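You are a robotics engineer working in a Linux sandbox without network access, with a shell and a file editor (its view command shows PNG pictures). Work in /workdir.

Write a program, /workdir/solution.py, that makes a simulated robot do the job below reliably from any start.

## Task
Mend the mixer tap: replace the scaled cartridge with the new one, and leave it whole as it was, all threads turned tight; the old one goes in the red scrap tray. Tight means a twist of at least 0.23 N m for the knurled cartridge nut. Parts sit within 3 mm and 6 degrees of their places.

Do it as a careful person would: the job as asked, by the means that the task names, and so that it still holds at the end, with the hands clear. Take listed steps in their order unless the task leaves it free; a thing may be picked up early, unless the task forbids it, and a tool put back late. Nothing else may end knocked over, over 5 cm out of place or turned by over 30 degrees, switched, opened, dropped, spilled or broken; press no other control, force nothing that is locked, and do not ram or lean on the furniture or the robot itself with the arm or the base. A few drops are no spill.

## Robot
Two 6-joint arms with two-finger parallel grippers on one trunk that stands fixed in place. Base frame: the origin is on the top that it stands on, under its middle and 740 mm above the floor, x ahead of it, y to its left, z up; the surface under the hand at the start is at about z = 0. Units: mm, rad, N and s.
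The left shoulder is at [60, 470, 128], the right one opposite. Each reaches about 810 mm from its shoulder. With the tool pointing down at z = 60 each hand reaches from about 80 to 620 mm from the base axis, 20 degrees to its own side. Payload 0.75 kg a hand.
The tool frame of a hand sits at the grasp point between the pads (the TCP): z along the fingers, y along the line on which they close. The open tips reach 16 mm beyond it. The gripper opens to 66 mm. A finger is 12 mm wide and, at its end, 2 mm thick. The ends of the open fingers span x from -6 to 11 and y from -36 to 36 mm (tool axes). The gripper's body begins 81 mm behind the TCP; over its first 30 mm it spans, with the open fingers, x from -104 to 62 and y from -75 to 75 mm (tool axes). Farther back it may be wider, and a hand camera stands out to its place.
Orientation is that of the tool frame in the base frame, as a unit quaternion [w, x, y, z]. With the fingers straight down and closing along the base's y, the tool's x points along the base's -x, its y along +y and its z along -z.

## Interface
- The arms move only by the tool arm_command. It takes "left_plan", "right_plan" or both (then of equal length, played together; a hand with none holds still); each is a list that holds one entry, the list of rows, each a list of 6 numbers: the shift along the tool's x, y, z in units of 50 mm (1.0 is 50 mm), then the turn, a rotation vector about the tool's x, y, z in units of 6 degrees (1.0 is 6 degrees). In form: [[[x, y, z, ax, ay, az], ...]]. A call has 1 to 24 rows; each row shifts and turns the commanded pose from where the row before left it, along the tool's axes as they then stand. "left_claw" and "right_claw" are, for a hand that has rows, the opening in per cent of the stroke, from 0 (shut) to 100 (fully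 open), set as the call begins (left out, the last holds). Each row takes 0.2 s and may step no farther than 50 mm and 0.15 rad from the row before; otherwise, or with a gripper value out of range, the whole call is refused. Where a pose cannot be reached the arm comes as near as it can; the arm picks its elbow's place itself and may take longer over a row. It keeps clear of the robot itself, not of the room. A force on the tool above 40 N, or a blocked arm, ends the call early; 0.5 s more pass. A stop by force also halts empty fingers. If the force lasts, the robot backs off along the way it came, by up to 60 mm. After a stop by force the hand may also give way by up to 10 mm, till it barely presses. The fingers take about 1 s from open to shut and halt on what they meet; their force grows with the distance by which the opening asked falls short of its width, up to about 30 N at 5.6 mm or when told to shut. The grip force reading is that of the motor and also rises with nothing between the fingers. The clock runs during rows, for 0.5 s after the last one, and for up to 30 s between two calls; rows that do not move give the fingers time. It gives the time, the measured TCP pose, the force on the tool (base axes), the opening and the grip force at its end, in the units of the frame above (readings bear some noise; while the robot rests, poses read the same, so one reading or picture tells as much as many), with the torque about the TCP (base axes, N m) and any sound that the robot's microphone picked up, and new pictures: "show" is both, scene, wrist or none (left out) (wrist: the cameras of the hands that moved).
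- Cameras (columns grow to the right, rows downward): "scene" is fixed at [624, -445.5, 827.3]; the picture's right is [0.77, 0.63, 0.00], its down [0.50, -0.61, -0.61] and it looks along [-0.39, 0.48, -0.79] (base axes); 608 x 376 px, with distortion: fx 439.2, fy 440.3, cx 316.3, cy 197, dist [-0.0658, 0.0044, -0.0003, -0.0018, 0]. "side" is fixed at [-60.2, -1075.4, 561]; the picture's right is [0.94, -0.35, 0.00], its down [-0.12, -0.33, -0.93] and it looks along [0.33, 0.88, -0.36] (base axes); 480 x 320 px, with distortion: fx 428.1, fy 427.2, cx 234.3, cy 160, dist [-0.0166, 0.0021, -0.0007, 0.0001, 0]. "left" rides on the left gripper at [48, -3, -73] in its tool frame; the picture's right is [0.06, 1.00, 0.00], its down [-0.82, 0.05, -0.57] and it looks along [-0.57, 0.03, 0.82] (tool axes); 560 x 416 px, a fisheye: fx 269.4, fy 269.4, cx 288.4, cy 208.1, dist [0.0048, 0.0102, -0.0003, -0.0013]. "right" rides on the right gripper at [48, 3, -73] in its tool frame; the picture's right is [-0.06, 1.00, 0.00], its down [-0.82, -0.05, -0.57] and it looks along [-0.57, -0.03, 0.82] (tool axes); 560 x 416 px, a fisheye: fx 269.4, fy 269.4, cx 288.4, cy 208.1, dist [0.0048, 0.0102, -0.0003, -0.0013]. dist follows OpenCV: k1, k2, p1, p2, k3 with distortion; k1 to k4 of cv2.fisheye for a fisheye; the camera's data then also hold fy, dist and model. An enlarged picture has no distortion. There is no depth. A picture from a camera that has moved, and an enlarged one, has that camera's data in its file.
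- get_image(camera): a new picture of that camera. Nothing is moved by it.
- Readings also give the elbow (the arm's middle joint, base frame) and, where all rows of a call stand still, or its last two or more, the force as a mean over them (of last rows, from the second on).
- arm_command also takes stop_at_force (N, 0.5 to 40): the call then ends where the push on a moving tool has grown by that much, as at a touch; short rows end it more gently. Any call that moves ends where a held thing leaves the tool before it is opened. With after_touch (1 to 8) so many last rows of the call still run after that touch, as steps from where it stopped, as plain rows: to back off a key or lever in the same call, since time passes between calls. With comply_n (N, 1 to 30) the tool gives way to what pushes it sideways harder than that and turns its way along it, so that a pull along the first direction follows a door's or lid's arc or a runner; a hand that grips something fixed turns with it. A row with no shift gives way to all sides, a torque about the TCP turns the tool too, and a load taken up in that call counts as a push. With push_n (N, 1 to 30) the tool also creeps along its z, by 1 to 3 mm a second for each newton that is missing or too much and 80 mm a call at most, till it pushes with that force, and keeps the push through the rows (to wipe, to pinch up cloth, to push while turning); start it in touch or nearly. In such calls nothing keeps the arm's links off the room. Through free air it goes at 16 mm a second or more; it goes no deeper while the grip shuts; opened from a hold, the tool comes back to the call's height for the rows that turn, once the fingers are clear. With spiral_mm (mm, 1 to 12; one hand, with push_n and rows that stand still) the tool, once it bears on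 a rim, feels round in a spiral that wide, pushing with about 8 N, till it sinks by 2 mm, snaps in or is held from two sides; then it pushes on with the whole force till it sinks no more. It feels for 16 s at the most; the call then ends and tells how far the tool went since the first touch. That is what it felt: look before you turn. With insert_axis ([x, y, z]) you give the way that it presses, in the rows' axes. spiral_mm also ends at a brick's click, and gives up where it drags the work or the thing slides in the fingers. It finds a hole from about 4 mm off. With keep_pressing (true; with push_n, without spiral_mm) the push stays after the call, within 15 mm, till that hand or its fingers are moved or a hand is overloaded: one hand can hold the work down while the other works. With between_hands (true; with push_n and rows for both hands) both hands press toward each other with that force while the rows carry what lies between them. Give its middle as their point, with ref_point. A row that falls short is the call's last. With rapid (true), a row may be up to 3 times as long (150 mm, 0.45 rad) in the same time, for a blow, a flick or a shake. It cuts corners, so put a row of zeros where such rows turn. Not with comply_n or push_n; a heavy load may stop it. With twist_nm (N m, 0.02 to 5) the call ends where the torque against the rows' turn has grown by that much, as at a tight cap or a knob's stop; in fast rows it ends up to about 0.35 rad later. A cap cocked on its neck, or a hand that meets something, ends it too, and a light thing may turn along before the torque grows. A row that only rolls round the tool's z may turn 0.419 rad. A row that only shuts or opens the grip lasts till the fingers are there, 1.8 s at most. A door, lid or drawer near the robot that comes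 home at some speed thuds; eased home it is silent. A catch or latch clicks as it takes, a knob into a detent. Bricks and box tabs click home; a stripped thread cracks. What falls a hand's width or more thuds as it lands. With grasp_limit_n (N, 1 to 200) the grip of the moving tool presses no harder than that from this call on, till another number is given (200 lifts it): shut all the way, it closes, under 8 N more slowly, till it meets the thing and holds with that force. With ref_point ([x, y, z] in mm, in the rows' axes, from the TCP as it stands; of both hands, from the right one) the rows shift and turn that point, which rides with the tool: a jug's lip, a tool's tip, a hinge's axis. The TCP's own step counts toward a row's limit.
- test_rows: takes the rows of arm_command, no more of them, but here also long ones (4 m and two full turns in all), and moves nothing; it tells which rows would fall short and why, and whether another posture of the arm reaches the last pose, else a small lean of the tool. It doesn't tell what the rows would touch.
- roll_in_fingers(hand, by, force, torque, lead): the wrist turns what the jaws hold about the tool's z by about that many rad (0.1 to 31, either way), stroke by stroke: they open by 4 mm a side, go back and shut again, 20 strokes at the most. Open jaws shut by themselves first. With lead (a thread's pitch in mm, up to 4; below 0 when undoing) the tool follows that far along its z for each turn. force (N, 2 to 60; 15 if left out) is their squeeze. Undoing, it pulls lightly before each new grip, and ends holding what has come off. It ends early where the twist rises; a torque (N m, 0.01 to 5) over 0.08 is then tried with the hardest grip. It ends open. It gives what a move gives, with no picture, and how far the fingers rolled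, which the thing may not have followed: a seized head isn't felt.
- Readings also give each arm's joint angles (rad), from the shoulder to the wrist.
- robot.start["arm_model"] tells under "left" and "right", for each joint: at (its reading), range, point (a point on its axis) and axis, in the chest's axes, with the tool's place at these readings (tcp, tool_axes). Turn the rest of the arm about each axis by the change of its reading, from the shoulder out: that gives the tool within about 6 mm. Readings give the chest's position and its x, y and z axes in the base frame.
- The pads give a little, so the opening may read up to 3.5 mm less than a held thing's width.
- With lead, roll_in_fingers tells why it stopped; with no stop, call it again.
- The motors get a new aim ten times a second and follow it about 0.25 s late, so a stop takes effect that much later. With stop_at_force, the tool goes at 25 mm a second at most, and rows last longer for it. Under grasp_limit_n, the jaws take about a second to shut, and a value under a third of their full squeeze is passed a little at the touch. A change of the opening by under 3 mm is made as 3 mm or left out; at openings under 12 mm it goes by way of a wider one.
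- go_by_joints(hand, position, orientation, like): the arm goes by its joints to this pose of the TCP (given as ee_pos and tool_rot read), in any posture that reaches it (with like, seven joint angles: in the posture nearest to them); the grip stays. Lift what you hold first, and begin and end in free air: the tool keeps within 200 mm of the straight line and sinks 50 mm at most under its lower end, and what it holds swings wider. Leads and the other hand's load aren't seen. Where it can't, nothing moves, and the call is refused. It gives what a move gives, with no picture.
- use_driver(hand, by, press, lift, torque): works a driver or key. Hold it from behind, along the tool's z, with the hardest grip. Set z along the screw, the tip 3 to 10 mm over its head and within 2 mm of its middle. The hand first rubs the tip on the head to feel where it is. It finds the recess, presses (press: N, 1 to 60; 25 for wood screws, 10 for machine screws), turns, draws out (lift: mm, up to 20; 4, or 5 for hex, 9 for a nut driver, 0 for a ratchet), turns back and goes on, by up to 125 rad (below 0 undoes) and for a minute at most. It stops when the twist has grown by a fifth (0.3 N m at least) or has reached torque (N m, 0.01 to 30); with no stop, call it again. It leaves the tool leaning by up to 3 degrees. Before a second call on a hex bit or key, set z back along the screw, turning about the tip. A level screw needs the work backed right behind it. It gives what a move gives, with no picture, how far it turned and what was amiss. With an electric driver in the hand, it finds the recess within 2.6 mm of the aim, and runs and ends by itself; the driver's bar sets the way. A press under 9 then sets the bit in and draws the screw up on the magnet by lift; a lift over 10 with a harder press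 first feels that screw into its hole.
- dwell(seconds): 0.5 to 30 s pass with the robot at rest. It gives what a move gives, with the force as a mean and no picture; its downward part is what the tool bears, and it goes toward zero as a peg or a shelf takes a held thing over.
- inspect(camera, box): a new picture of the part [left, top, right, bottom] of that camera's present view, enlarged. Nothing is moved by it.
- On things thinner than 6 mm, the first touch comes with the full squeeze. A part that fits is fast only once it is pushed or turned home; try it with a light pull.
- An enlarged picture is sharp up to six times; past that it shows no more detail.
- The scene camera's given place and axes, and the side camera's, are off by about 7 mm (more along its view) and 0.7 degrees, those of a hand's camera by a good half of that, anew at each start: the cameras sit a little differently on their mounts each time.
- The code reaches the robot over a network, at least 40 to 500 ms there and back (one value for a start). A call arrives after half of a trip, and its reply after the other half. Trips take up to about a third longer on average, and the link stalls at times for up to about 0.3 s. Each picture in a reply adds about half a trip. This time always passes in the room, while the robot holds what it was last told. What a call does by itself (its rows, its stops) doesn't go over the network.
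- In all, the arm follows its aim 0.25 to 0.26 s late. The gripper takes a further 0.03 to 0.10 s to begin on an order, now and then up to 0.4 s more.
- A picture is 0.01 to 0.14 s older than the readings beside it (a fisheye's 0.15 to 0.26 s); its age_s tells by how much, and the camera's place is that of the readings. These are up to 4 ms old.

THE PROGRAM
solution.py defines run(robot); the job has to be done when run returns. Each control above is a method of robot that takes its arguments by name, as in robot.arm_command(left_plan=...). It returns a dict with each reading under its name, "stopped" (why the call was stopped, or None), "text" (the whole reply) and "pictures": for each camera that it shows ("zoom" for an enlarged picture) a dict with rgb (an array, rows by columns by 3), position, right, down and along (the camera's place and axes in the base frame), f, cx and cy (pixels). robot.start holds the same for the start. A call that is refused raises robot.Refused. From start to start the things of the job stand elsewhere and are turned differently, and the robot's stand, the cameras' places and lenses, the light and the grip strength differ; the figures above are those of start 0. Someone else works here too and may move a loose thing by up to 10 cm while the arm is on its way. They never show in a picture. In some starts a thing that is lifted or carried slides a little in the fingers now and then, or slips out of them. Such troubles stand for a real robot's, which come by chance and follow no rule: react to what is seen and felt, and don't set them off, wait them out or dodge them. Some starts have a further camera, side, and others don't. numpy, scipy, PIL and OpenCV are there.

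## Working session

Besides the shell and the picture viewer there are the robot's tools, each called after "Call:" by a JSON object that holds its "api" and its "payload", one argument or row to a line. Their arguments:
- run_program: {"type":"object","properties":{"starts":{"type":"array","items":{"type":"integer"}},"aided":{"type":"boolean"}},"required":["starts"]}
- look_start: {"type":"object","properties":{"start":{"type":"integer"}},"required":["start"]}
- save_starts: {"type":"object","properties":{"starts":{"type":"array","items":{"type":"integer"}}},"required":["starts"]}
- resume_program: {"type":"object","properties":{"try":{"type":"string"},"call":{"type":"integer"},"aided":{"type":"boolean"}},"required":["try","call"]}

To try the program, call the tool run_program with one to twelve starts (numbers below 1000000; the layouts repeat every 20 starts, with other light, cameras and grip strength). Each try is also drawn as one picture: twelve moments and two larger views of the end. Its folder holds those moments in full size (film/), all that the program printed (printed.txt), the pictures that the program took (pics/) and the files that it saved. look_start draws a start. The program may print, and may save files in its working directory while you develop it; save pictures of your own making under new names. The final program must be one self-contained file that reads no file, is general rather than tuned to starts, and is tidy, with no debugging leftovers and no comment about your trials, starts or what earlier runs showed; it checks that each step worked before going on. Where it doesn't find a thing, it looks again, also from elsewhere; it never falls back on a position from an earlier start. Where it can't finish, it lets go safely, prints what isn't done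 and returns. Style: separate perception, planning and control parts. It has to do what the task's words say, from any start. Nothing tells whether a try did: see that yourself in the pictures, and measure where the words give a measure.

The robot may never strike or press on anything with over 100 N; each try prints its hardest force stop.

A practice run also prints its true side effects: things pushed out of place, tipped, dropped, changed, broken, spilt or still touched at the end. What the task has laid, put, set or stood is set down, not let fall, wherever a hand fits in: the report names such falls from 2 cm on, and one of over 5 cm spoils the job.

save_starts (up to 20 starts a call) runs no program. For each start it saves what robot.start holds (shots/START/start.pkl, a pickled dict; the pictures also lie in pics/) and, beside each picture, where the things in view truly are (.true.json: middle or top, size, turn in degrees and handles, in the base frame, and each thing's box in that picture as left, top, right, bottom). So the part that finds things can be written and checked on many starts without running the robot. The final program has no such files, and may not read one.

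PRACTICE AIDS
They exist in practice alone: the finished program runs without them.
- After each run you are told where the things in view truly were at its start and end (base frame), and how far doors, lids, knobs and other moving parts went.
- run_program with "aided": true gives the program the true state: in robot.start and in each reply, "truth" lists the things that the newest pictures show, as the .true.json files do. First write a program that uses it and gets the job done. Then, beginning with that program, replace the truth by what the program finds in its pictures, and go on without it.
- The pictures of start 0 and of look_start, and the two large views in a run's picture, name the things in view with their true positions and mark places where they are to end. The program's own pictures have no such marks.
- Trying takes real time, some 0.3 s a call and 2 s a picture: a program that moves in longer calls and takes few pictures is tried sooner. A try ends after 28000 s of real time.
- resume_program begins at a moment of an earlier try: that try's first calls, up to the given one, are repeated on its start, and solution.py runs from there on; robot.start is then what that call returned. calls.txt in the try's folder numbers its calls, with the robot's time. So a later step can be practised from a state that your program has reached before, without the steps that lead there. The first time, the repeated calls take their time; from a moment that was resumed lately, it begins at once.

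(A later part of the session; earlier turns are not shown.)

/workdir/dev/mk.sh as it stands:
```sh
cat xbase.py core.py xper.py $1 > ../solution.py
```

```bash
    def __init__(s,robot): s._r=robot; s.start=robot.start; s.Refused=robot.Refused; LOG.append(('start',{},pack(robot.start),None))
    def __getattr__(s,name):
        def f(**k):
            st=state(); r=getattr(s._r,name)(**k); LOG.append((name,k,pack(r),st))
            x=extra(r) if name=='arm_command' else []
            if x: ev('  !! '+' | '.join(x)[:260])
            return r
        return f
def extra(r): return [l for l in r['text'].split('\n') if l and not l.startswith(('left_','right_','chest','clock','left joints','right joints','truth'))]
def ev(t): EV.append((len(LOG)-1,'  '*DEPTH[0]+t,state()))
def short(a):
    if isinstance(a,Thing): return a.name
    if isinstance(a,np.ndarray) and a.shape==(4,4): return '%s'%a[:3,3]
    if isinstance(a,(list,tuple,np.ndarray,View,Scene,Job)): return ''
    return '%.3g'%a if isinstance(a,float) else str(a)
def where(t): P=t.placed; return '%s y%.0f t%.1f'%(P[:3,3],57.3*yaw_of(P),57.3*tilt_of(P))
def trace(cls,name,after=None,head=True):
    f=getattr(cls,name)
    @functools.wraps(f)
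    def g(self,*a,**k):
        t=name+'('+','.join(x for x in map(short,a) if x)+')'
        if head: ev(t); DEPTH[0]+=1
        try: r=f(self,*a,**k)
        finally: DEPTH[0]-=head
        if after: ev(('= ' if head else t+' ')+after(self,r,*a,**k))
        return r
    setattr(cls,name,g)
for n in 'survey find pick place insert move approach unscrew tighten grip_nut press_home recover rescue feel_in'.split():
    if hasattr(Job,n): trace(Job,n)
trace(Job,'travel',lambda s,r,h,g,*a,**k:'miss %s q %s'%(gap(g,h.pose)*[1,1,1,57,57,57],np.array2string(h.joints,precision=2)),False)
trace(Hand,'set_fingers',lambda s,r,*a:'-> %.1f at %s'%(s.opening,s.pose[:3,3]),False)
trace(Hand,'roll',lambda s,r,*a,**k:'q6 %.3f Tz %.2f at %s'%(s.joints[5],s.twist,s.pose[:3,3]),False)
trace(Scene,'recognise',lambda s,r,c,v,t,p:'%s %s'%(p,r),False)
_measure=Scene.measure
def measure(s,c,v,t,*a,**k):
    p=t.pose; r=_measure(s,c,v,t,*a,**k); ev('measure %s %.2f %s d%s'%(t.name,s.share,where(t),gap(t.pose,p)*[1,1,1,57,57,57])+(' inhand %s'%carry(t.pose,t.hold*UP) if isinstance(t.parent,Hand) else '')); return r
Scene.measure=measure
_locate=Scene.locate
def locate(s,c,v,*a,**k):
    p=c.parent.pose; r=_locate(s,c,v,*a,**k); ev('locate %s b %.2f/%d t %.2f/%d d%s tap %s %.1f'%('W' if v[0].fisheye else 'z',*r[s.board],*r[s.tap],gap(c.parent.pose,p)*[1,1,1,57,57,57],s.tap.pose[:2,3],57.3*yaw_of(s.tap.pose))); return r
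Scene.locate=locate
_creep,_follow,TRACK=Hand.creep,Hand.follow,[]
def follow(s,*a,**k): _follow(s,*a,**k); TRACK.append((s.load or s).placed)
def creep(s,goal,*a,**k):
    TRACK[:]=[(s.load or s).placed]; r='exc'
    try: r=_creep(s,goal,*a,**k); return r
    finally: ev('creep %s %s: '%(goal[:3,3],r)+' '.join('%.1f/%.0f/%.1f'%(np.hypot(*g[:2]),-g[2],57*np.linalg.norm(g[3:])) for g in(gap(goal,p) for p in TRACK)))
Hand.creep,Hand.follow=creep,follow
_init=Job.__init__
def init(s,robot): _init(s,robot); JOB[0]=s
Job.__init__=init
_print=print
def print(*a): ev('PRINT '+' '.join(map(str,a))); _print(len(LOG)-1,*a)
_run=run
def run(robot):
    try: _run(Spy(robot))
    except Exception: print(traceback.format_exc()[-1500:])
    finally:
        open('trace.txt','w').write('\n'.join('%d %s'%e[:2] for e in EV)+'\n'); pickle.dump((LOG,EV),open('log.pkl','wb'))
        _print('calls',len(LOG),'pics',sum(1 for l in LOG if l[2].get('pictures')),'clock',[l[2]['clock'] for l in LOG if 'clock' in l[2]][-1],'real %.0f'%(time.time()-T0))
EOF
cat > mk.sh <<'EOF'
cd /workdir/src; cat a_geo.py b_see.py b_shapes.py b_scene.py c_chain.py d_arm.py e_job.py $@ > ../solution.py; python3 -c "import ast;ast.parse(open('../solution.py').read())"
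EOF
sh mk.sh dbg.py
cat > t3.py <<'EOF'
from t_lib import *
exec(open('c_chain.py').read()); exec(open('d_arm.py').read())
class R: pass
for s in (0,8,11,13,16,17):
    S,T=start(s); tap=np.array(T['grey work board']['centre'])+[10,0,-11]; R.start=S; hands=[Hand(R,h,frame(position=-tap)) for h in('left','right')]; sc=Scene()
    sc.tray.pose=upright([-65,-205,9]); sc.new.pose=upright(np.array(T['new cartridge']['centre'])-tap-[0,0,29],np.radians(T['new cartridge']['yaw'])); sc.things+=[sc.tray,sc.new]; print('start',s,tap,sc.new.pose[:2,3])
    def mv(p,pl):
        t=time.time(); h,g=plan_grip(sc,hands,p,pl); c,(ho,po)=plan_place(sc,h,p,g,pl); T0=p.placed@g; T1=ho.placed@po@g; hd=lambda T:round(57.3*yaw_of(T@inverse(pointing_down((0,0,0)))))
        print('  ',p.name,h.side,'lean',round(57.3*np.arccos(-g[2,2])),'head',hd(T0),hd(T1),'to',(ho.placed@po)[:3,3],'cost %.1f %.1f'%(stance_cost(sc,h,p,p.parent,p.placed,g),c),'%.1fs'%(time.time()-t))
        p.parent,p.pose=(ho,po) if ho is sc.tap else (None,ho.placed@po)
        for x in hands: x.parked=x is not h
    for p in(sc.lever,sc.cover,sc.nut): mv(p,plan_spot(sc,hands,p))
    mv(sc.old,[(sc.tray,upright(4*UP,t)) for t in np.arange(12)*np.pi/6])
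    for p in(sc.new,sc.nut,sc.cover,sc.lever): mv(p,[(sc.tap,upright(p.seat*UP,t)) for t in p.turns])
EOF
python3 t3.py
```

```text
start 0 [370. -20.   0.] [ 17. 201.]
   lever left lean 21 head -29 -29 to [-40. 260.   9.] cost 3.2 0.2 0.5s
   cover left lean 21 head -60 -60 to [-80. 160.   9.] cost 0.1 1.3 0.5s
   nut right lean 14 head 60 30 to [  60. -240.    9.] cost 0.1 0.7 0.7s
   old cartridge right lean 14 head 90 30 to [ -65. -205.   13.] cost 0.6 0.2 0.2s
   new cartridge left lean 21 head -66 -90 to [  0.   0. 101.] cost 0.8 2.8 0.4s
   nut right lean 14 head 30 60 to [  0.   0. 108.] cost 0.7 0.1 1.1s
   cover left lean 21 head -60 -60 to [  0.   0. 107.] cost 1.3 0.1 0.6s
   lever left lean 21 head -29 -29 to [  0.   0. 145.] cost 0.2 3.2 0.5s
start 8 [370.  30.   0.] [ 33. 198.]
   lever left lean 14 head -29 -29 to [-40. 260.   9.] cost 0.2 0.1 0.4s
   cover left lean 14 head -60 -60 to [-80. 160.   9.] cost 0.1 1.0 0.4s
   nut right lean 21 head 60 30 to [  60. -240.    9.] cost 0.9 0.6 1.7sTraceback (most recent call last):
  File "/workdir/src/t3.py", line 13, in <module>
    mv(sc.old,[(sc.tray,upright(4*UP,t)) for t in np.arange(12)*np.pi/6])
    ~~^^^^^^^^^^^^^^^^^^^^^^^^^^^^^^^^^^^^^^^^^^^^^^^^^^^^^^^^^^^^^^^^^^^
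  File "/workdir/src/t3.py", line 8, in mv
    t=time.time(); h,g=plan_grip(sc,hands,p,pl); c,(ho,po)=plan_place(sc,h,p,g,pl); T0=p.placed@g; T1=ho.placed@po@g; hd=lambda T:round(57.3*yaw_of(T@inverse(pointing_down((0,0,0)))))
                       ~~~~~~~~~^^^^^^^^^^^^^^^
  File "<string>", line 121, in plan_grip
t_lib.Trouble: no hand can take the old cartridge from where it is
```

```bash
cd /workdir/src; ls -la; cat mk.sh; cat a_geo.py b_see.py
```

```text
total 104
drwxr-xr-x 3 agent agent  4096 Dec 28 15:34 .
drwxr-xr-x 9 agent agent  4096 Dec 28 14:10 ..
-rw-r--r-- 1 agent agent  2987 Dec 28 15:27 a_geo.py
-rw-r--r-- 1 agent agent  6365 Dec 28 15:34 b_scene.py
-rw-r--r-- 1 agent agent 13550 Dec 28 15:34 b_see.py
-rw-r--r-- 1 agent agent  4863 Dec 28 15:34 b_shapes.py
-rw-r--r-- 1 agent agent  8703 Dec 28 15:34 c_chain.py
-rw-r--r-- 1 agent agent  7457 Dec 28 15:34 d_arm.py
-rw-r--r-- 1 agent agent  4083 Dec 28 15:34 dbg.py
-rw-r--r-- 1 agent agent 10379 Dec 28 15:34 e_job.py
-rw-r--r-- 1 agent agent   177 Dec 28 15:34 mk.sh
drwxr-xr-x 2 agent agent  4096 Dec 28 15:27 old
-rw-r--r-- 1 agent agent   606 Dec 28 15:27 t1.py
-rw-r--r-- 1 agent agent  1182 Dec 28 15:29 t2.py
-rw-r--r-- 1 agent agent  1278 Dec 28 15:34 t3.py
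-rw-r--r-- 1 agent agent  1071 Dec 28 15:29 t_lib.py
cd /workdir/src; cat a_geo.py b_see.py b_shapes.py b_scene.py c_chain.py d_arm.py e_job.py $@ > ../solution.py; python3 -c "import ast;ast.parse(open('../solution.py').read())"
"""Replaces the cartridge of a mixer tap.

The program has four parts: geometry, perception (edge models fitted to the pictures), planning (grips, places
and paths) and control (the arms and the steps of the job). Lengths are in mm and angles in rad. Poses are 4 x 4
matrices in the frame of the work board: its origin is on the table under the tap, x points to the back, z up.
"""

import itertools

import cv2
import numpy as np
from scipy.spatial.transform import Rotation


class Trouble(Exception):
    """A step did not work."""


# ----------------------------------------------------------------------------------------------------------------------
# Geometry
# ----------------------------------------------------------------------------------------------------------------------

UP = np.array([0.0, 0.0, 1.0])


def turn(vector):
    vector = np.asarray(vector, float)
    return cv2.Rodrigues(vector)[0] if vector.ndim == 1 else Rotation.from_rotvec(vector).as_matrix()


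def turn_of(matrix):
    return Rotation.from_matrix(matrix).as_rotvec()


def frame(rotation=np.eye(3), position=(0, 0, 0)):
    result = np.zeros(np.shape(position)[:-1] + (4, 4))
    result[..., :3, :3], result[..., :3, 3], result[..., 3, 3] = rotation, position, 1
    return result


def inverse(pose):
    return np.linalg.inv(pose)


def carry(pose, points):
    return np.asarray(points, float) @ pose[:3, :3].T + pose[:3, 3]


def nudged(pose, change):
    """The pose shifted by change[:3] and turned about its own origin by change[3:]; also for many changes at once."""
    return frame(turn(change[..., 3:]) @ pose[:3, :3], pose[:3, 3] + change[..., :3])


def gap(goal, pose):
    """The change that takes a pose to the goal."""
    return np.concatenate([goal[:3, 3] - pose[:3, 3], turn_of(goal[:3, :3] @ pose[:3, :3].T)])


def raised(pose, by):
    return frame(pose[:3, :3], pose[:3, 3] + by * UP)


def upright(position, yaw=0.0):
    return frame(turn(yaw * UP), position)


def yaw_of(pose):
    return np.arctan2(pose[1, 0] - pose[0, 1], pose[0, 0] + pose[1, 1])


def tilt_of(pose):
    return np.arccos(np.clip(pose[2, 2], -1, 1))


def pointing_down(position, heading=0.0, lean=0.0):
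    """A tool pose with the fingers down, leaning toward the heading, which is also the way its camera looks."""
    return frame(turn(heading * UP) @ np.diag([-1.0, 1.0, -1.0]) @ turn([0, -lean, 0]), position)


def unit(vectors):
    vectors = np.asarray(vectors, float)
    return vectors / (np.linalg.norm(vectors, axis=-1, keepdims=True) + 1e-12)


def wrapped(angle, period=2 * np.pi):
    return (angle + period / 2) % period - period / 2


def steps(half_width, pitch):
    return np.arange(-round(half_width / pitch), round(half_width / pitch) + 1) * pitch


def grid(x=0, y=0, z=0, about_x=0, about_y=0, about_z=0):
    """All changes that combine these values."""
    return np.stack(np.meshgrid(x, y, z, about_x, about_y, about_z, indexing="ij"), -1).reshape(-1, 6).astype(float)



# ----------------------------------------------------------------------------------------------------------------------
# Perception: pictures, shapes, and fitting the shapes' edges to the pictures
# ----------------------------------------------------------------------------------------------------------------------

class View:
    """One picture with its lens. Points are given in the camera's frame."""

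    def __init__(self, picture):
        self.rgb = cv2.GaussianBlur(np.asarray(picture["rgb"], np.float32), (0, 0), 0.8)
        axes = np.array([picture["right"], picture["down"], picture["along"]]).T
        self.pose = frame(Rotation.from_matrix(axes).as_matrix(), picture["position"])
        self.focal = np.array([picture["f"], picture.get("fy", picture["f"])])
        self.centre = np.array([picture["cx"], picture["cy"]])
        self.fisheye = picture.get("model") == "fisheye"
        self.dist = np.asarray(picture.get("dist", np.zeros(5)), float)
        self.size = np.array(self.rgb.shape[1::-1])
        self.usable = np.zeros(self.rgb.shape[:2], np.float32)
        self.usable[3:-3, 3:-3] = 1
        if self.fisheye:
            rows, columns = np.indices(self.usable.shape)
            self.usable[np.hypot(columns - self.centre[0], rows - self.centre[1]) > 1.07 * self.focal[0]] = 0

    def project(self, points):
        radius = np.hypot(points[..., 0], points[..., 1]) + 1e-9
        angle = np.arctan2(radius, points[..., 2])
        spread = np.minimum(angle, 1.8) if self.fisheye else np.tan(np.minimum(angle, 1.2))
        k, square = self.dist, spread ** 2
        higher = square ** 3 * (k[2] + k[3] * square) if self.fisheye else 0
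        scale = spread * (1 + square * (k[0] + k[1] * square) + higher) / radius
        return points[..., :2] * scale[..., None] * self.focal + self.centre

    def sample(self, pixels, image=None):
        image = self.rgb if image is None else image
        flat = pixels.reshape(-1, 2).astype(np.float32)
        flat = np.pad(flat, ((0, 1024 - len(flat) % 1024), (0, 0))).reshape(-1, 1024, 2)
        values = cv2.remap(image, flat, None, cv2.INTER_LINEAR).reshape(-1, *image.shape[2:])
        return values[:pixels.size // 2].reshape(*pixels.shape[:-1], *image.shape[2:])

    def shows(self, pixels):
        return self.sample(pixels, self.usable) > 0.99

    def cover(self, outline, margin):
        """Leaves what lies within the outline out of all measurements."""
        corners = [np.round(self.project(outline)).astype(np.int32)]
        cv2.fillPoly(self.usable, corners, 0)
        cv2.polylines(self.usable, corners, True, 0, int(2 * margin * self.focal[0]) + 1)


# How strongly the colours on an edge's inner and outer side speak for it.

def any_step(inner, outer):
    return np.linalg.norm(outer - inner, axis=-1) / 1.7


def dark_inside(inner, outer):
    return (outer - inner).mean(-1)


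def light_inside(inner, outer):
    return (inner - outer)[..., :2].mean(-1)


def more_of(tint):
    return lambda inner, outer: (inner - outer) @ np.float32(tint)


warm_inside, blue_inside = more_of([1, 0, -1]), more_of([-1, 0, 1])
red_inside, gold_inside = more_of([1, -1.5, 0.5]), more_of([0.3, 0.8, -1.2])


def wood_outside(inner, outer):
    return np.minimum((outer - inner)[..., 1], 3 * warm_inside(outer, inner) + 10)


# An edge is an array of points, each paired with one a little farther on. It runs clockwise round its inner side.

def line(start, end, pitch=1.5):
    start, end = np.asarray(start, float), np.asarray(end, float)
    count = max(2, round(np.linalg.norm(end - start) / pitch))
    points = start + (np.arange(count)[:, None] + 0.5) / count * (end - start)
    return np.stack([points, points + 0.05 * unit(end - start)], 1)


def loop(corners, pitch=1.5):
    return np.concatenate([line(a, b, pitch) for a, b in zip(corners, np.roll(corners, -1, 0))])


def rectangle(x0, x1, y0, y1, z, pitch=1.5):
    return loop([(x0, y0, z), (x0, y1, z), (x1, y1, z), (x1, y0, z)], pitch)


def ring(radius, z, pitch=1.5, x=0.0, y=0.0):
    angles = np.linspace(0, 2 * np.pi, round(2 * np.pi * radius / pitch), endpoint=False)[:, None] - [0, 0.002]
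    return np.stack([x + radius * np.cos(angles), y + radius * np.sin(angles), np.full_like(angles, z)], -1)


def flanks(radius, z0, z1, eye):
    """The two lines along which a cylinder's wall turns away from the eye."""
    bearing, spread = np.arctan2(eye[1], eye[0]), np.arccos(min(1, radius / np.hypot(eye[0], eye[1])))
    right, left = ([radius * np.cos(a), radius * np.sin(a)] for a in (bearing + spread, bearing - spread))
    return np.concatenate([line(right + [z1], right + [z0]), line(left + [z0], left + [z1])])


class Shape:
    """A solid of upright cylinders (radius, z0, z1) and boxes (x0, x1, y0, y1, z0, z1), with the edges to look for."""

    def __init__(self, cylinders=(), boxes=(), edges=(), walls=(), tint=any_step):
        self.cylinders, self.boxes, self.edges, self.walls, self.tint = cylinders, boxes, list(edges), walls, tint

    def edges_from(self, eye):
        return self.edges + [(flanks(radius, z0, z1, eye), test) for radius, z0, z1, test in self.walls]

    def hides(self, points, eye, margin):
        """Which points lie behind the solid, grown by the margin, as seen from the eye."""
        way = eye - points
        way[np.abs(way) < 1e-6] = 1e-6
        hidden = np.zeros(len(points), bool)
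        for box in self.boxes:
            ends = (np.reshape(box, (3, 2)) + [-margin, margin] - points[..., None]) / way[..., None]
            hidden |= np.maximum(ends.min(2).max(1), 0) < np.minimum(ends.max(2).min(1), 1)
        square = (way[:, :2] ** 2).sum(1)
        nearest = -(way * points)[:, :2].sum(1) / square
        for radius, z0, z1 in self.cylinders:
            half = np.sqrt(np.maximum(nearest ** 2 + ((radius + margin) ** 2 - (points[:, :2] ** 2).sum(1)) / square, 0))
            ends = np.sort((np.array([z0 - margin, z1 + margin]) - points[:, 2:]) / way[:, 2:])
            hidden |= np.maximum(nearest - half, ends[:, 0]).clip(0) < np.minimum(nearest + half, ends[:, 1]).clip(None, 1)
        return hidden

    def distance(self, points):
        """How far each point is from the solid."""
        flat = np.c_[np.hypot(points[:, 0], points[:, 1]), points[:, 2]]
        outside = [flat - flat.clip([0, z0], [radius, z1]) for radius, z0, z1 in self.cylinders]
        outside += [points - points.clip(box[::2], box[1::2]) for box in self.boxes]
        return np.sqrt(np.min([(way ** 2).sum(1) for way in outside], 0))


class Thing:
    """A shape at a pose in its parent's frame, or in the board's. It looks the same in sides positions about its axis."""

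    def __init__(self, name, shape, pose=np.eye(4), parent=None, sides=1):
        self.name, self.shape, self.pose, self.parent, self.sides = name, shape, pose, parent, sides

    @property
    def placed(self):
        return self.pose if self.parent is None else self.parent.placed @ self.pose

    def attach(self, parent):
        """Hands the thing over to another parent, where it now is."""
        self.pose, self.parent = self.placed if parent is None else inverse(parent.placed) @ self.placed, parent


def visible_edges(thing, camera, things):
    """The thing's edges, in its own frame, without the stretches that are hidden from the camera."""
    eye, placed = camera.placed[:3, 3], thing.placed
    edges = thing.shape.edges_from(carry(inverse(placed), eye))
    points = carry(placed, np.concatenate([edge[:, 0] for edge, _ in edges]))
    seen = np.ones(len(points), bool)
    for other in things:
        inward = inverse(other.placed)
        margin = -0.25 if other is thing or other is thing.parent else 0.0 if other.parent is thing else 1.0
        seen &= ~other.shape.hides(carry(inward, points), carry(inward, eye), margin)
    parts = np.split(seen, np.cumsum([len(edge) for edge, _ in edges])[:-1])
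    return [(edge[part], test) for (edge, test), part in zip(edges, parts) if part.any()]


def across_and_along(pixels):
    along = unit(pixels[..., 1, :] - pixels[..., 0, :])
    return along[..., ::-1] * [1, -1], along


def search(camera, view, target, things, mover, changes, reach, most=70):
    """Makes that one of the changes to the mover's pose with which the target's edges stand out most; gives its score.

    The reach is the angle from an edge at which the colours on its two sides are compared.
    """
    start, edges, width = mover.pose, visible_edges(target, camera, things), max(1.5, reach * view.focal[0])
    relative = inverse(camera.placed) @ target.placed
    mover.pose = nudged(start, changes)
    relatives = (inverse(camera.placed) @ target.placed).astype(np.float32)
    stride, scores = 1 + sum(len(edge) for edge, _ in edges) // most, np.zeros(len(changes))
    for edge, test in edges:
        across = width * across_and_along(view.project(carry(relative, edge[::stride])))[0]
        pixels = view.project(np.float32(edge[::stride, 0]) @ relatives[:, :3, :3].swapaxes(1, 2) + relatives[:, None, :3, 3])
        strength = test(view.sample(pixels - across), view.sample(pixels + across))
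        scores += stride * (strength / (np.abs(strength) + 25) * view.shows(pixels)).sum(1)
    mover.pose = mover.pose[scores.argmax()]
    return scores.max()


def find_steps(view, pixels, reach, test):
    """The three clearest steps across each point of a projected edge: where they lie, and how far to trust them."""
    across, along = across_and_along(pixels)
    offsets = np.arange(-reach - 2, reach + 2.01, 0.5)
    track = pixels[:, :1] + offsets[:, None] * across[:, None]
    colours = sum(view.sample(track + side * along[:, None]) for side in (-1.5, 0, 1.5)) / 3
    strength = np.where(view.shows(track[:, 2:-2]), test(colours[:, :-4], colours[:, 4:]), np.inf)
    low, middle, high = (part.clip(None, 1e4) for part in (strength[:, :-2], strength[:, 1:-1], strength[:, 2:]))
    peaks = np.where((middle > low) & (middle >= high) & (middle > 4) & (middle < 1e4), middle, 0)
    exact = offsets[3:-3] + 0.25 * (high - low) / np.maximum(2 * middle - low - high, 1e-6)
    best = np.argsort(-peaks, 1)[:, :3]
    peaks = np.take_along_axis(peaks, best, 1)
    places = (pixels[:, 0] * across).sum(1)[:, None] + np.take_along_axis(exact, best, 1)
    return across, places, peaks / (peaks + 12) * np.sqrt(peaks / (peaks[:, :1] + 1e-6))


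def fit(camera, views, targets, things, spreads, reaches):
    """Adjusts the poses of the things in spreads, within about these spreads, till the targets' edges meet the pictures.

    The reaches are the angles over which steps are sought, round by round. Gives for each target the share
    of its visible edges that was found and the number of points in that share.
    """
    movers, first = list(spreads), [thing.pose for thing in spreads]
    spread = np.concatenate([spreads[thing] for thing in movers])
    basis = np.diag(spread)[spread > 0]
    state, found = np.zeros(len(basis)), {target: (0.0, 0) for target in targets}

    def apply(values):
        for thing, pose, change in zip(movers, first, (values @ basis).reshape(-1, 6)):
            thing.pose = nudged(pose, change)

    for reach in reaches:
        groups = []
        for target in targets:
            edges, relative = visible_edges(target, camera, things), inverse(camera.placed) @ target.placed
            for view in views:
                marks = []
                for edge, test in edges:
                    pixels = view.project(carry(relative, edge))
                    shown = view.shows(pixels[:, 0])
                    if shown.any():
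                        steps = find_steps(view, pixels[shown], max(2.5, reach * view.focal[0]), test)
                        marks.append((edge[shown, 0], *steps))
                if marks:
                    groups.append((target, view, *map(np.concatenate, zip(*marks))))
        if not groups:
            break

        def predicted(values):
            apply(values)
            inward = inverse(camera.placed)
            return np.concatenate([(view.project(carry(inward @ target.placed, points)) * across).sum(1)
                                   for target, view, points, across, _, _ in groups])

        places, trust = (np.concatenate([group[i] for group in groups]) for i in (4, 5))
        focal = np.concatenate([np.full(len(group[2]), group[1].focal[0]) for group in groups])
        finest = np.maximum(0.5, 0.0012 * focal)
        base, origin, rows = predicted(state), state, np.arange(len(places))
        slope = np.stack([(predicted(state + 1e-3 * step) - base) * 1e3 for step in np.eye(len(state))], 1)
        for share in np.geomspace(1 / 2, 1 / 6, 6):
            width = np.maximum(share * reach * focal, finest)
            misses = (places - (base + slope @ (state - origin))[:, None]) / width[:, None]
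            weights = trust / (1 + misses ** 2) ** 2
            choice, scaled = weights.argmax(1), slope / width[:, None]
            miss, weight = misses[rows, choice], 0.3 * weights[rows, choice]
            stiffness = scaled.T @ (scaled * weight[:, None]) + np.eye(len(state))
            state = state + np.linalg.solve(stiffness, scaled.T @ (weight * miss) - state)
        apply(state)
        met = (np.abs(miss * width) < 2 * finest) & (weight > 0)
        owner = np.concatenate([np.full(len(group[2]), targets.index(group[0])) for group in groups])
        found.update({targets[i]: (met[owner == i].mean(), met[owner == i].sum()) for i in set(owner)})
    return found
```

```bash
cd /workdir/src; cat b_shapes.py b_scene.py
```

```text
# ----------------------------------------------------------------------------------------------------------------------
# Perception: the things of the job, and finding them
# ----------------------------------------------------------------------------------------------------------------------

BOARD_TOP, TRAY_FLOOR = 9.0, 4.0
BOARD = Shape(boxes=[(79, 91, -156, -144, 9, 22)],
              edges=[(rectangle(-147, 127, -327, 327, 8, 6), wood_outside)])
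TAP = Shape(cylinders=[(27, 44, 47.8), (24, 44, 106.3), (16, 106, 116.9)],
            boxes=[(-55, 55, -75, 75, 9, 17), (-40, 40, -56, 56, 17, 44), (-114, 0, -15, 15, 62, 100),
                   (40, 58, -22, 22, 17, 38)],
            edges=[(rectangle(-40, 40, -56, 56, 44, 2), warm_inside), (ring(27, 47.8), any_step),
                   (ring(24, 106.3), any_step), (ring(16, 116.9), any_step), (ring(13.9, 116.9), any_step)],
            walls=[(24, 55, 105, any_step)], tint=warm_inside)
TRAY = Shape(boxes=[(-42, 42, -55, 55, 0, 22)],
             edges=[(line(a + (22,), b + (22,), 3), red_inside) for a, b in
                    (((-42, -44), (-42, 44)), ((-31, 55), (31, 55)), ((42, 44), (42, -44)), ((31, -55), (-31, -55)))],
             tint=red_inside)
NUT = Shape(cylinders=[(20, 0, 26)],
            edges=[(ring(19.95, 26), gold_inside), (ring(10.5, 26)[:, ::-1], gold_inside)],
            walls=[(20.4, 2, 24, any_step)], tint=gold_inside)
COVER = Shape(cylinders=[(24, 0, 27), (22.8, 0, 31.3), (10.5, 0, 33.5)],
              edges=[(ring(22.8, 31.3), any_step), (ring(10.5, 33.6, 1), any_step)], walls=[(24, 2, 27, any_step)])
LEVER = Shape(cylinders=[(20, 1, 20), (18, 1, 22)], boxes=[(-78, -10, -9, 9, 13, 20), (-78, -10, -6.5, 6.5, 13, 22)],
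              edges=[(ring(20, 20), any_step), (ring(18, 22), any_step),
                     (ring(2, 22.3, 0.6, -12, 3), red_inside), (ring(2, 22.3, 0.6, -12, -3), blue_inside),
                     (line((-75, 6.5, 22), (-22, 6.5, 22)), any_step), (line((-22, -6.5, 22), (-75, -6.5, 22)), any_step)],
              walls=[(20, 2, 19, any_step)])


def cartridge(body):
    corners = [(x, y) for x in (-3.9, 3.9) for y in (-3.9, 3.9)]
    return Shape(cylinders=[(12.5, 1, 29.8), (9.3, 29, 36.8)], boxes=[(-4, 4, -4, 4, 36, 57.2)],
                 edges=[(ring(12.5, 1, 1), body), (ring(12.5, 29.8, 1), any_step), (ring(9.3, 36.8, 1), any_step),
                        (rectangle(-4, 4, -4, 4, 57.2, 0.8), any_step),
                        (np.concatenate([line(corner + (40,), corner + (56,), 1) for corner in corners]), any_step)],
                 walls=[(12.5, 2, 29, body)], tint=body)


NEW_CARTRIDGE, OLD_CARTRIDGE = cartridge(blue_inside), cartridge(warm_inside)

# The hand cameras' nominal places, and the outline of one finger from the middle of its inner face, in the tool's frame.
MOUNTS = {"left": frame(turn([-0.49, -0.4611, 1.4593]), [47.6, -2.9, -72.6]),
          "right": frame(turn([-0.4687, -0.4981, 1.575]), [47.6, 2.9, -72.6])}
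FINGER = np.array([(9.44, -0.06, 16.59), (-1.54, -0.09, 16.63), (-25.49, 6.65, -49.78), (-27, 7, -62), (11, 60, -70),
                   (29, 60, -55), (21, 27, -40), (18.38, 24.64, -34.38), (8.83, 2.42, 15.03)])


def finger_outlines(opening):
    outline = FINGER + [0, opening / 2, 0]
    return outline, outline * [1, -1, 1]


def find_mount(view, side, opening):
    """Where the camera truly sits on its hand, from the fingers in its picture."""
    edges = []
    for outline, order in zip(finger_outlines(opening), (-1, 1)):
        for a, b, low, high, pitch in ((0, 1, 0.15, 0.85, 1), (1, 2, 0.05, 0.9, 2.5), (7, 8, 0.2, 0.96, 1.8)):
            ends = [outline[a] + share * (outline[b] - outline[a]) for share in (low, high)]
            edges.append(line(*ends[::order], pitch))
    fingers = Thing("fingers", Shape(edges=[(np.concatenate(edges), dark_inside)]))
    camera = Thing("camera", Shape(), MOUNTS[side])
    search(camera, view, fingers, [], camera, grid(steps(12, 1), steps(11, 1), steps(12, 2)), 0.011)
    found = fit(camera, [view], [fingers], [], {camera: np.repeat([4, 0.004], 3)}, [0.022, 0.011, 0.011])
    return camera.pose if found[fingers][0] > 0.5 else None


def find_board(view):
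    """The board's pose in the base frame, from a fixed camera."""
    camera, board, tries = Thing("camera", Shape(), view.pose), Thing("board", BOARD), []
    for yaw in steps(0.8, 0.2):
        board.pose = upright([300, 0, 0], yaw)
        changes = grid(steps(180, 10), steps(200, 10), about_z=steps(0.08, 0.04))
        tries.append((search(camera, view, board, [], board, changes, 0.009, 60), board.pose))
    board.pose = max(tries, key=lambda entry: entry[0])[1]
    found = fit(camera, [view], [board], [], {board: np.array([10, 10, 5, 0, 0, 0.04])}, [0.02, 0.01, 0.006])
    board.pose[2, 3] = 0
    return board.pose if found[board][1] > 40 else None


ROUND = 360


class Part(Thing):
    """A loose part of the tap.

    seat, entry and clear are the heights of its foot where it sits on the tap, where its close fit begins and where it
    is free of the tap. The pads hold it at the height hold over its foot, where it is width wide, from one of the
    headings. It may be mounted in any of the turns.
    """

    def __init__(self, name, shape, tap, seat, entry, clear, hold, width, sides, headings, turns):
        super().__init__(name, shape, upright(seat * UP), tap, sides)
        self.seat, self.entry, self.clear, self.hold, self.width = seat, entry, clear, hold, width
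        self.headings, self.turns = headings, turns
        points = grid(steps(84, 12), steps(24, 12), 17)[:, :3]
        self.footprint = points[shape.distance(points) < 5] * [1, 1, 0]


class Scene:
    """What is known of the things on the board. A fit counts when this share of a thing's edges is met."""

    FOUND = 0.6

    def __init__(self):
        self.board, self.tap, self.tray = Thing("board", BOARD), Thing("tap", TAP), Thing("scrap tray", TRAY, sides=2)
        around, square = np.arange(12) * np.pi / 6, np.arange(4) * np.pi / 2
        along_handle = np.r_[steps(0.5, 0.25), steps(0.5, 0.25) + np.pi]
        self.lever = Part("lever", LEVER, self.tap, 145, 159, 159, 13.5, 39, 1, along_handle, [0])
        self.cover = Part("cover", COVER, self.tap, 107, 134, 159, 21, 47, ROUND, around, [0])
        self.nut = Part("nut", NUT, self.tap, 108, 120, 159, 15.5, 39.4, ROUND, around, around)
        self.old = Part("old cartridge", OLD_CARTRIDGE, self.tap, 101, 117, 117, 50, 7, 4, square, square)
        self.new = Part("new cartridge", NEW_CARTRIDGE, None, 101, 117, 117, 50, 7, 4, square, square)
        self.things = [self.board, self.tap, self.lever, self.cover, self.nut, self.old]

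    def locate(self, camera, views, doubt=3.0):
        """Corrects the pose of the camera's hand, which is off by about doubt mm, by the edges of board and tap."""
        spreads = {camera.parent: np.repeat([doubt, doubt / 200], 3)}
        if views[0].fisheye:
            fit(camera, views[:1], [self.board], self.things, spreads, np.geomspace(0.012 * min(doubt, 5), 0.008, 4))
            spreads[self.tap] = np.array([2, 2, 0, 0, 0, 0.03])
        return fit(camera, views, [self.board, self.tap], self.things, spreads, [0.025, 0.014, 0.008, 0.004])

    def locate_anew(self, camera, view):
        """The same for a hand whose pose is only roughly known."""
        turns = grid(about_x=steps(0.2, 0.02), about_y=steps(0.2, 0.02), about_z=steps(0.15, 0.03))
        search(camera, view, self.board, self.things, camera.parent, turns, 0.022)
        self.locate(camera, [view], 15)
        return self.locate(camera, [view])

    def measure(self, camera, views, thing, spread):
        """Fits the thing to the pictures, within about this spread; tells whether it is there."""
        hand, spread = camera.parent, np.multiply(spread, [1, 1, 1, 1, 1, thing.sides < ROUND])
        before, mm = (hand.pose, thing.pose), 1 / np.linalg.norm(thing.placed[:3, 3] - camera.placed[:3, 3])
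        search(camera, views[-1], thing, self.things, thing, grid(*(steps(2.5 * s, 1) for s in spread[:3])), 0.8 * mm, 140)
        yaws = grid(about_z=steps(min(2.5 * spread[5], np.pi / thing.sides), 0.03))
        search(camera, views[-1], thing, self.things, thing, yaws, 0.5 * mm, 400)
        targets = list(dict.fromkeys([thing, self.board, self.tap]))
        spreads = {hand: np.repeat([1, 0.004], 3), thing: spread}
        share, count = fit(camera, views, targets, self.things, spreads, np.array([2.5, 1.5, 1, 0.6, 0.5]) * mm)[thing]
        self.share = share * min(1, count / 40)
        if self.share < self.FOUND:
            hand.pose, thing.pose = before
        return self.share >= self.FOUND

    def likely_places(self, camera, view, thing):
        """The places on and round the board where the picture shows something like the thing, the likeliest first."""
        xs, ys = steps(240, 3), steps(420, 3)
        points = grid(xs, ys, 25)[:, :3]
        pixels, eye = view.project(carry(inverse(camera.placed), points)), camera.placed[:3, 3]
        free = view.shows(pixels) & (np.linalg.norm(points - eye, axis=1) < 480)
        for other in self.things:
            if other is not thing and other.parent is not thing:
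                inward = inverse(other.placed)
                free &= ~other.shape.hides(carry(inward, points), carry(inward, eye), 5)
        ground = eye + (points - eye) * (eye[2] - BOARD_TOP) / (eye[2] - 25)
        beyond = np.maximum(np.abs(ground[:, 0] + 10) - 140, np.abs(ground[:, 1]) - 330)
        colours, oddness = view.sample(pixels).reshape(len(xs), len(ys), 3), 0
        for region, weight in ((beyond < -8, 1.0), ((beyond > 8) & (ground[:, 0] < 140), 0.3)):
            mask = np.float32(region & free).reshape(len(xs), len(ys), 1)
            usual = cv2.blur(colours * mask, (45, 45)) / (cv2.blur(mask, (45, 45))[..., None] + 1e-6)
            oddness = oddness + weight * mask[..., 0] * thing.shape.tint(colours, usual).clip(0)
        oddness, places = cv2.GaussianBlur(oddness, (0, 0), 3).ravel(), []
        while len(places) < 3 and oddness.max() > 4:
            places.append(points[oddness.argmax()])
            oddness[np.linalg.norm(points - places[-1], axis=1) < 50] = 0
        return places

    def recognise(self, camera, view, thing, place):
        """Tells whether the thing stands near the place, and if so takes note of how it stands."""
        before = thing.pose, thing.parent, self.things
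        thing.parent, self.things = None, list(dict.fromkeys(self.things + [thing]))
        mm, span = 1 / np.linalg.norm(place - camera.placed[:3, 3]), 70 if thing.sides <= 2 else 36
        tries = []
        for yaw in steps(np.pi / thing.sides, 0.2):
            thing.pose = upright([place[0], place[1], BOARD_TOP * (thing is not self.tap)], yaw)
            shifts = grid(steps(span, 2), steps(span, 2))
            tries.append((search(camera, view, thing, self.things, thing, shifts, 1.5 * mm), thing.pose))
        thing.pose = max(tries, key=lambda entry: entry[0])[1]
        if self.measure(camera, [view], thing, [2, 2, 0, 0, 0, 0.15]):
            return True
        thing.pose, thing.parent, self.things = before
        return False
```

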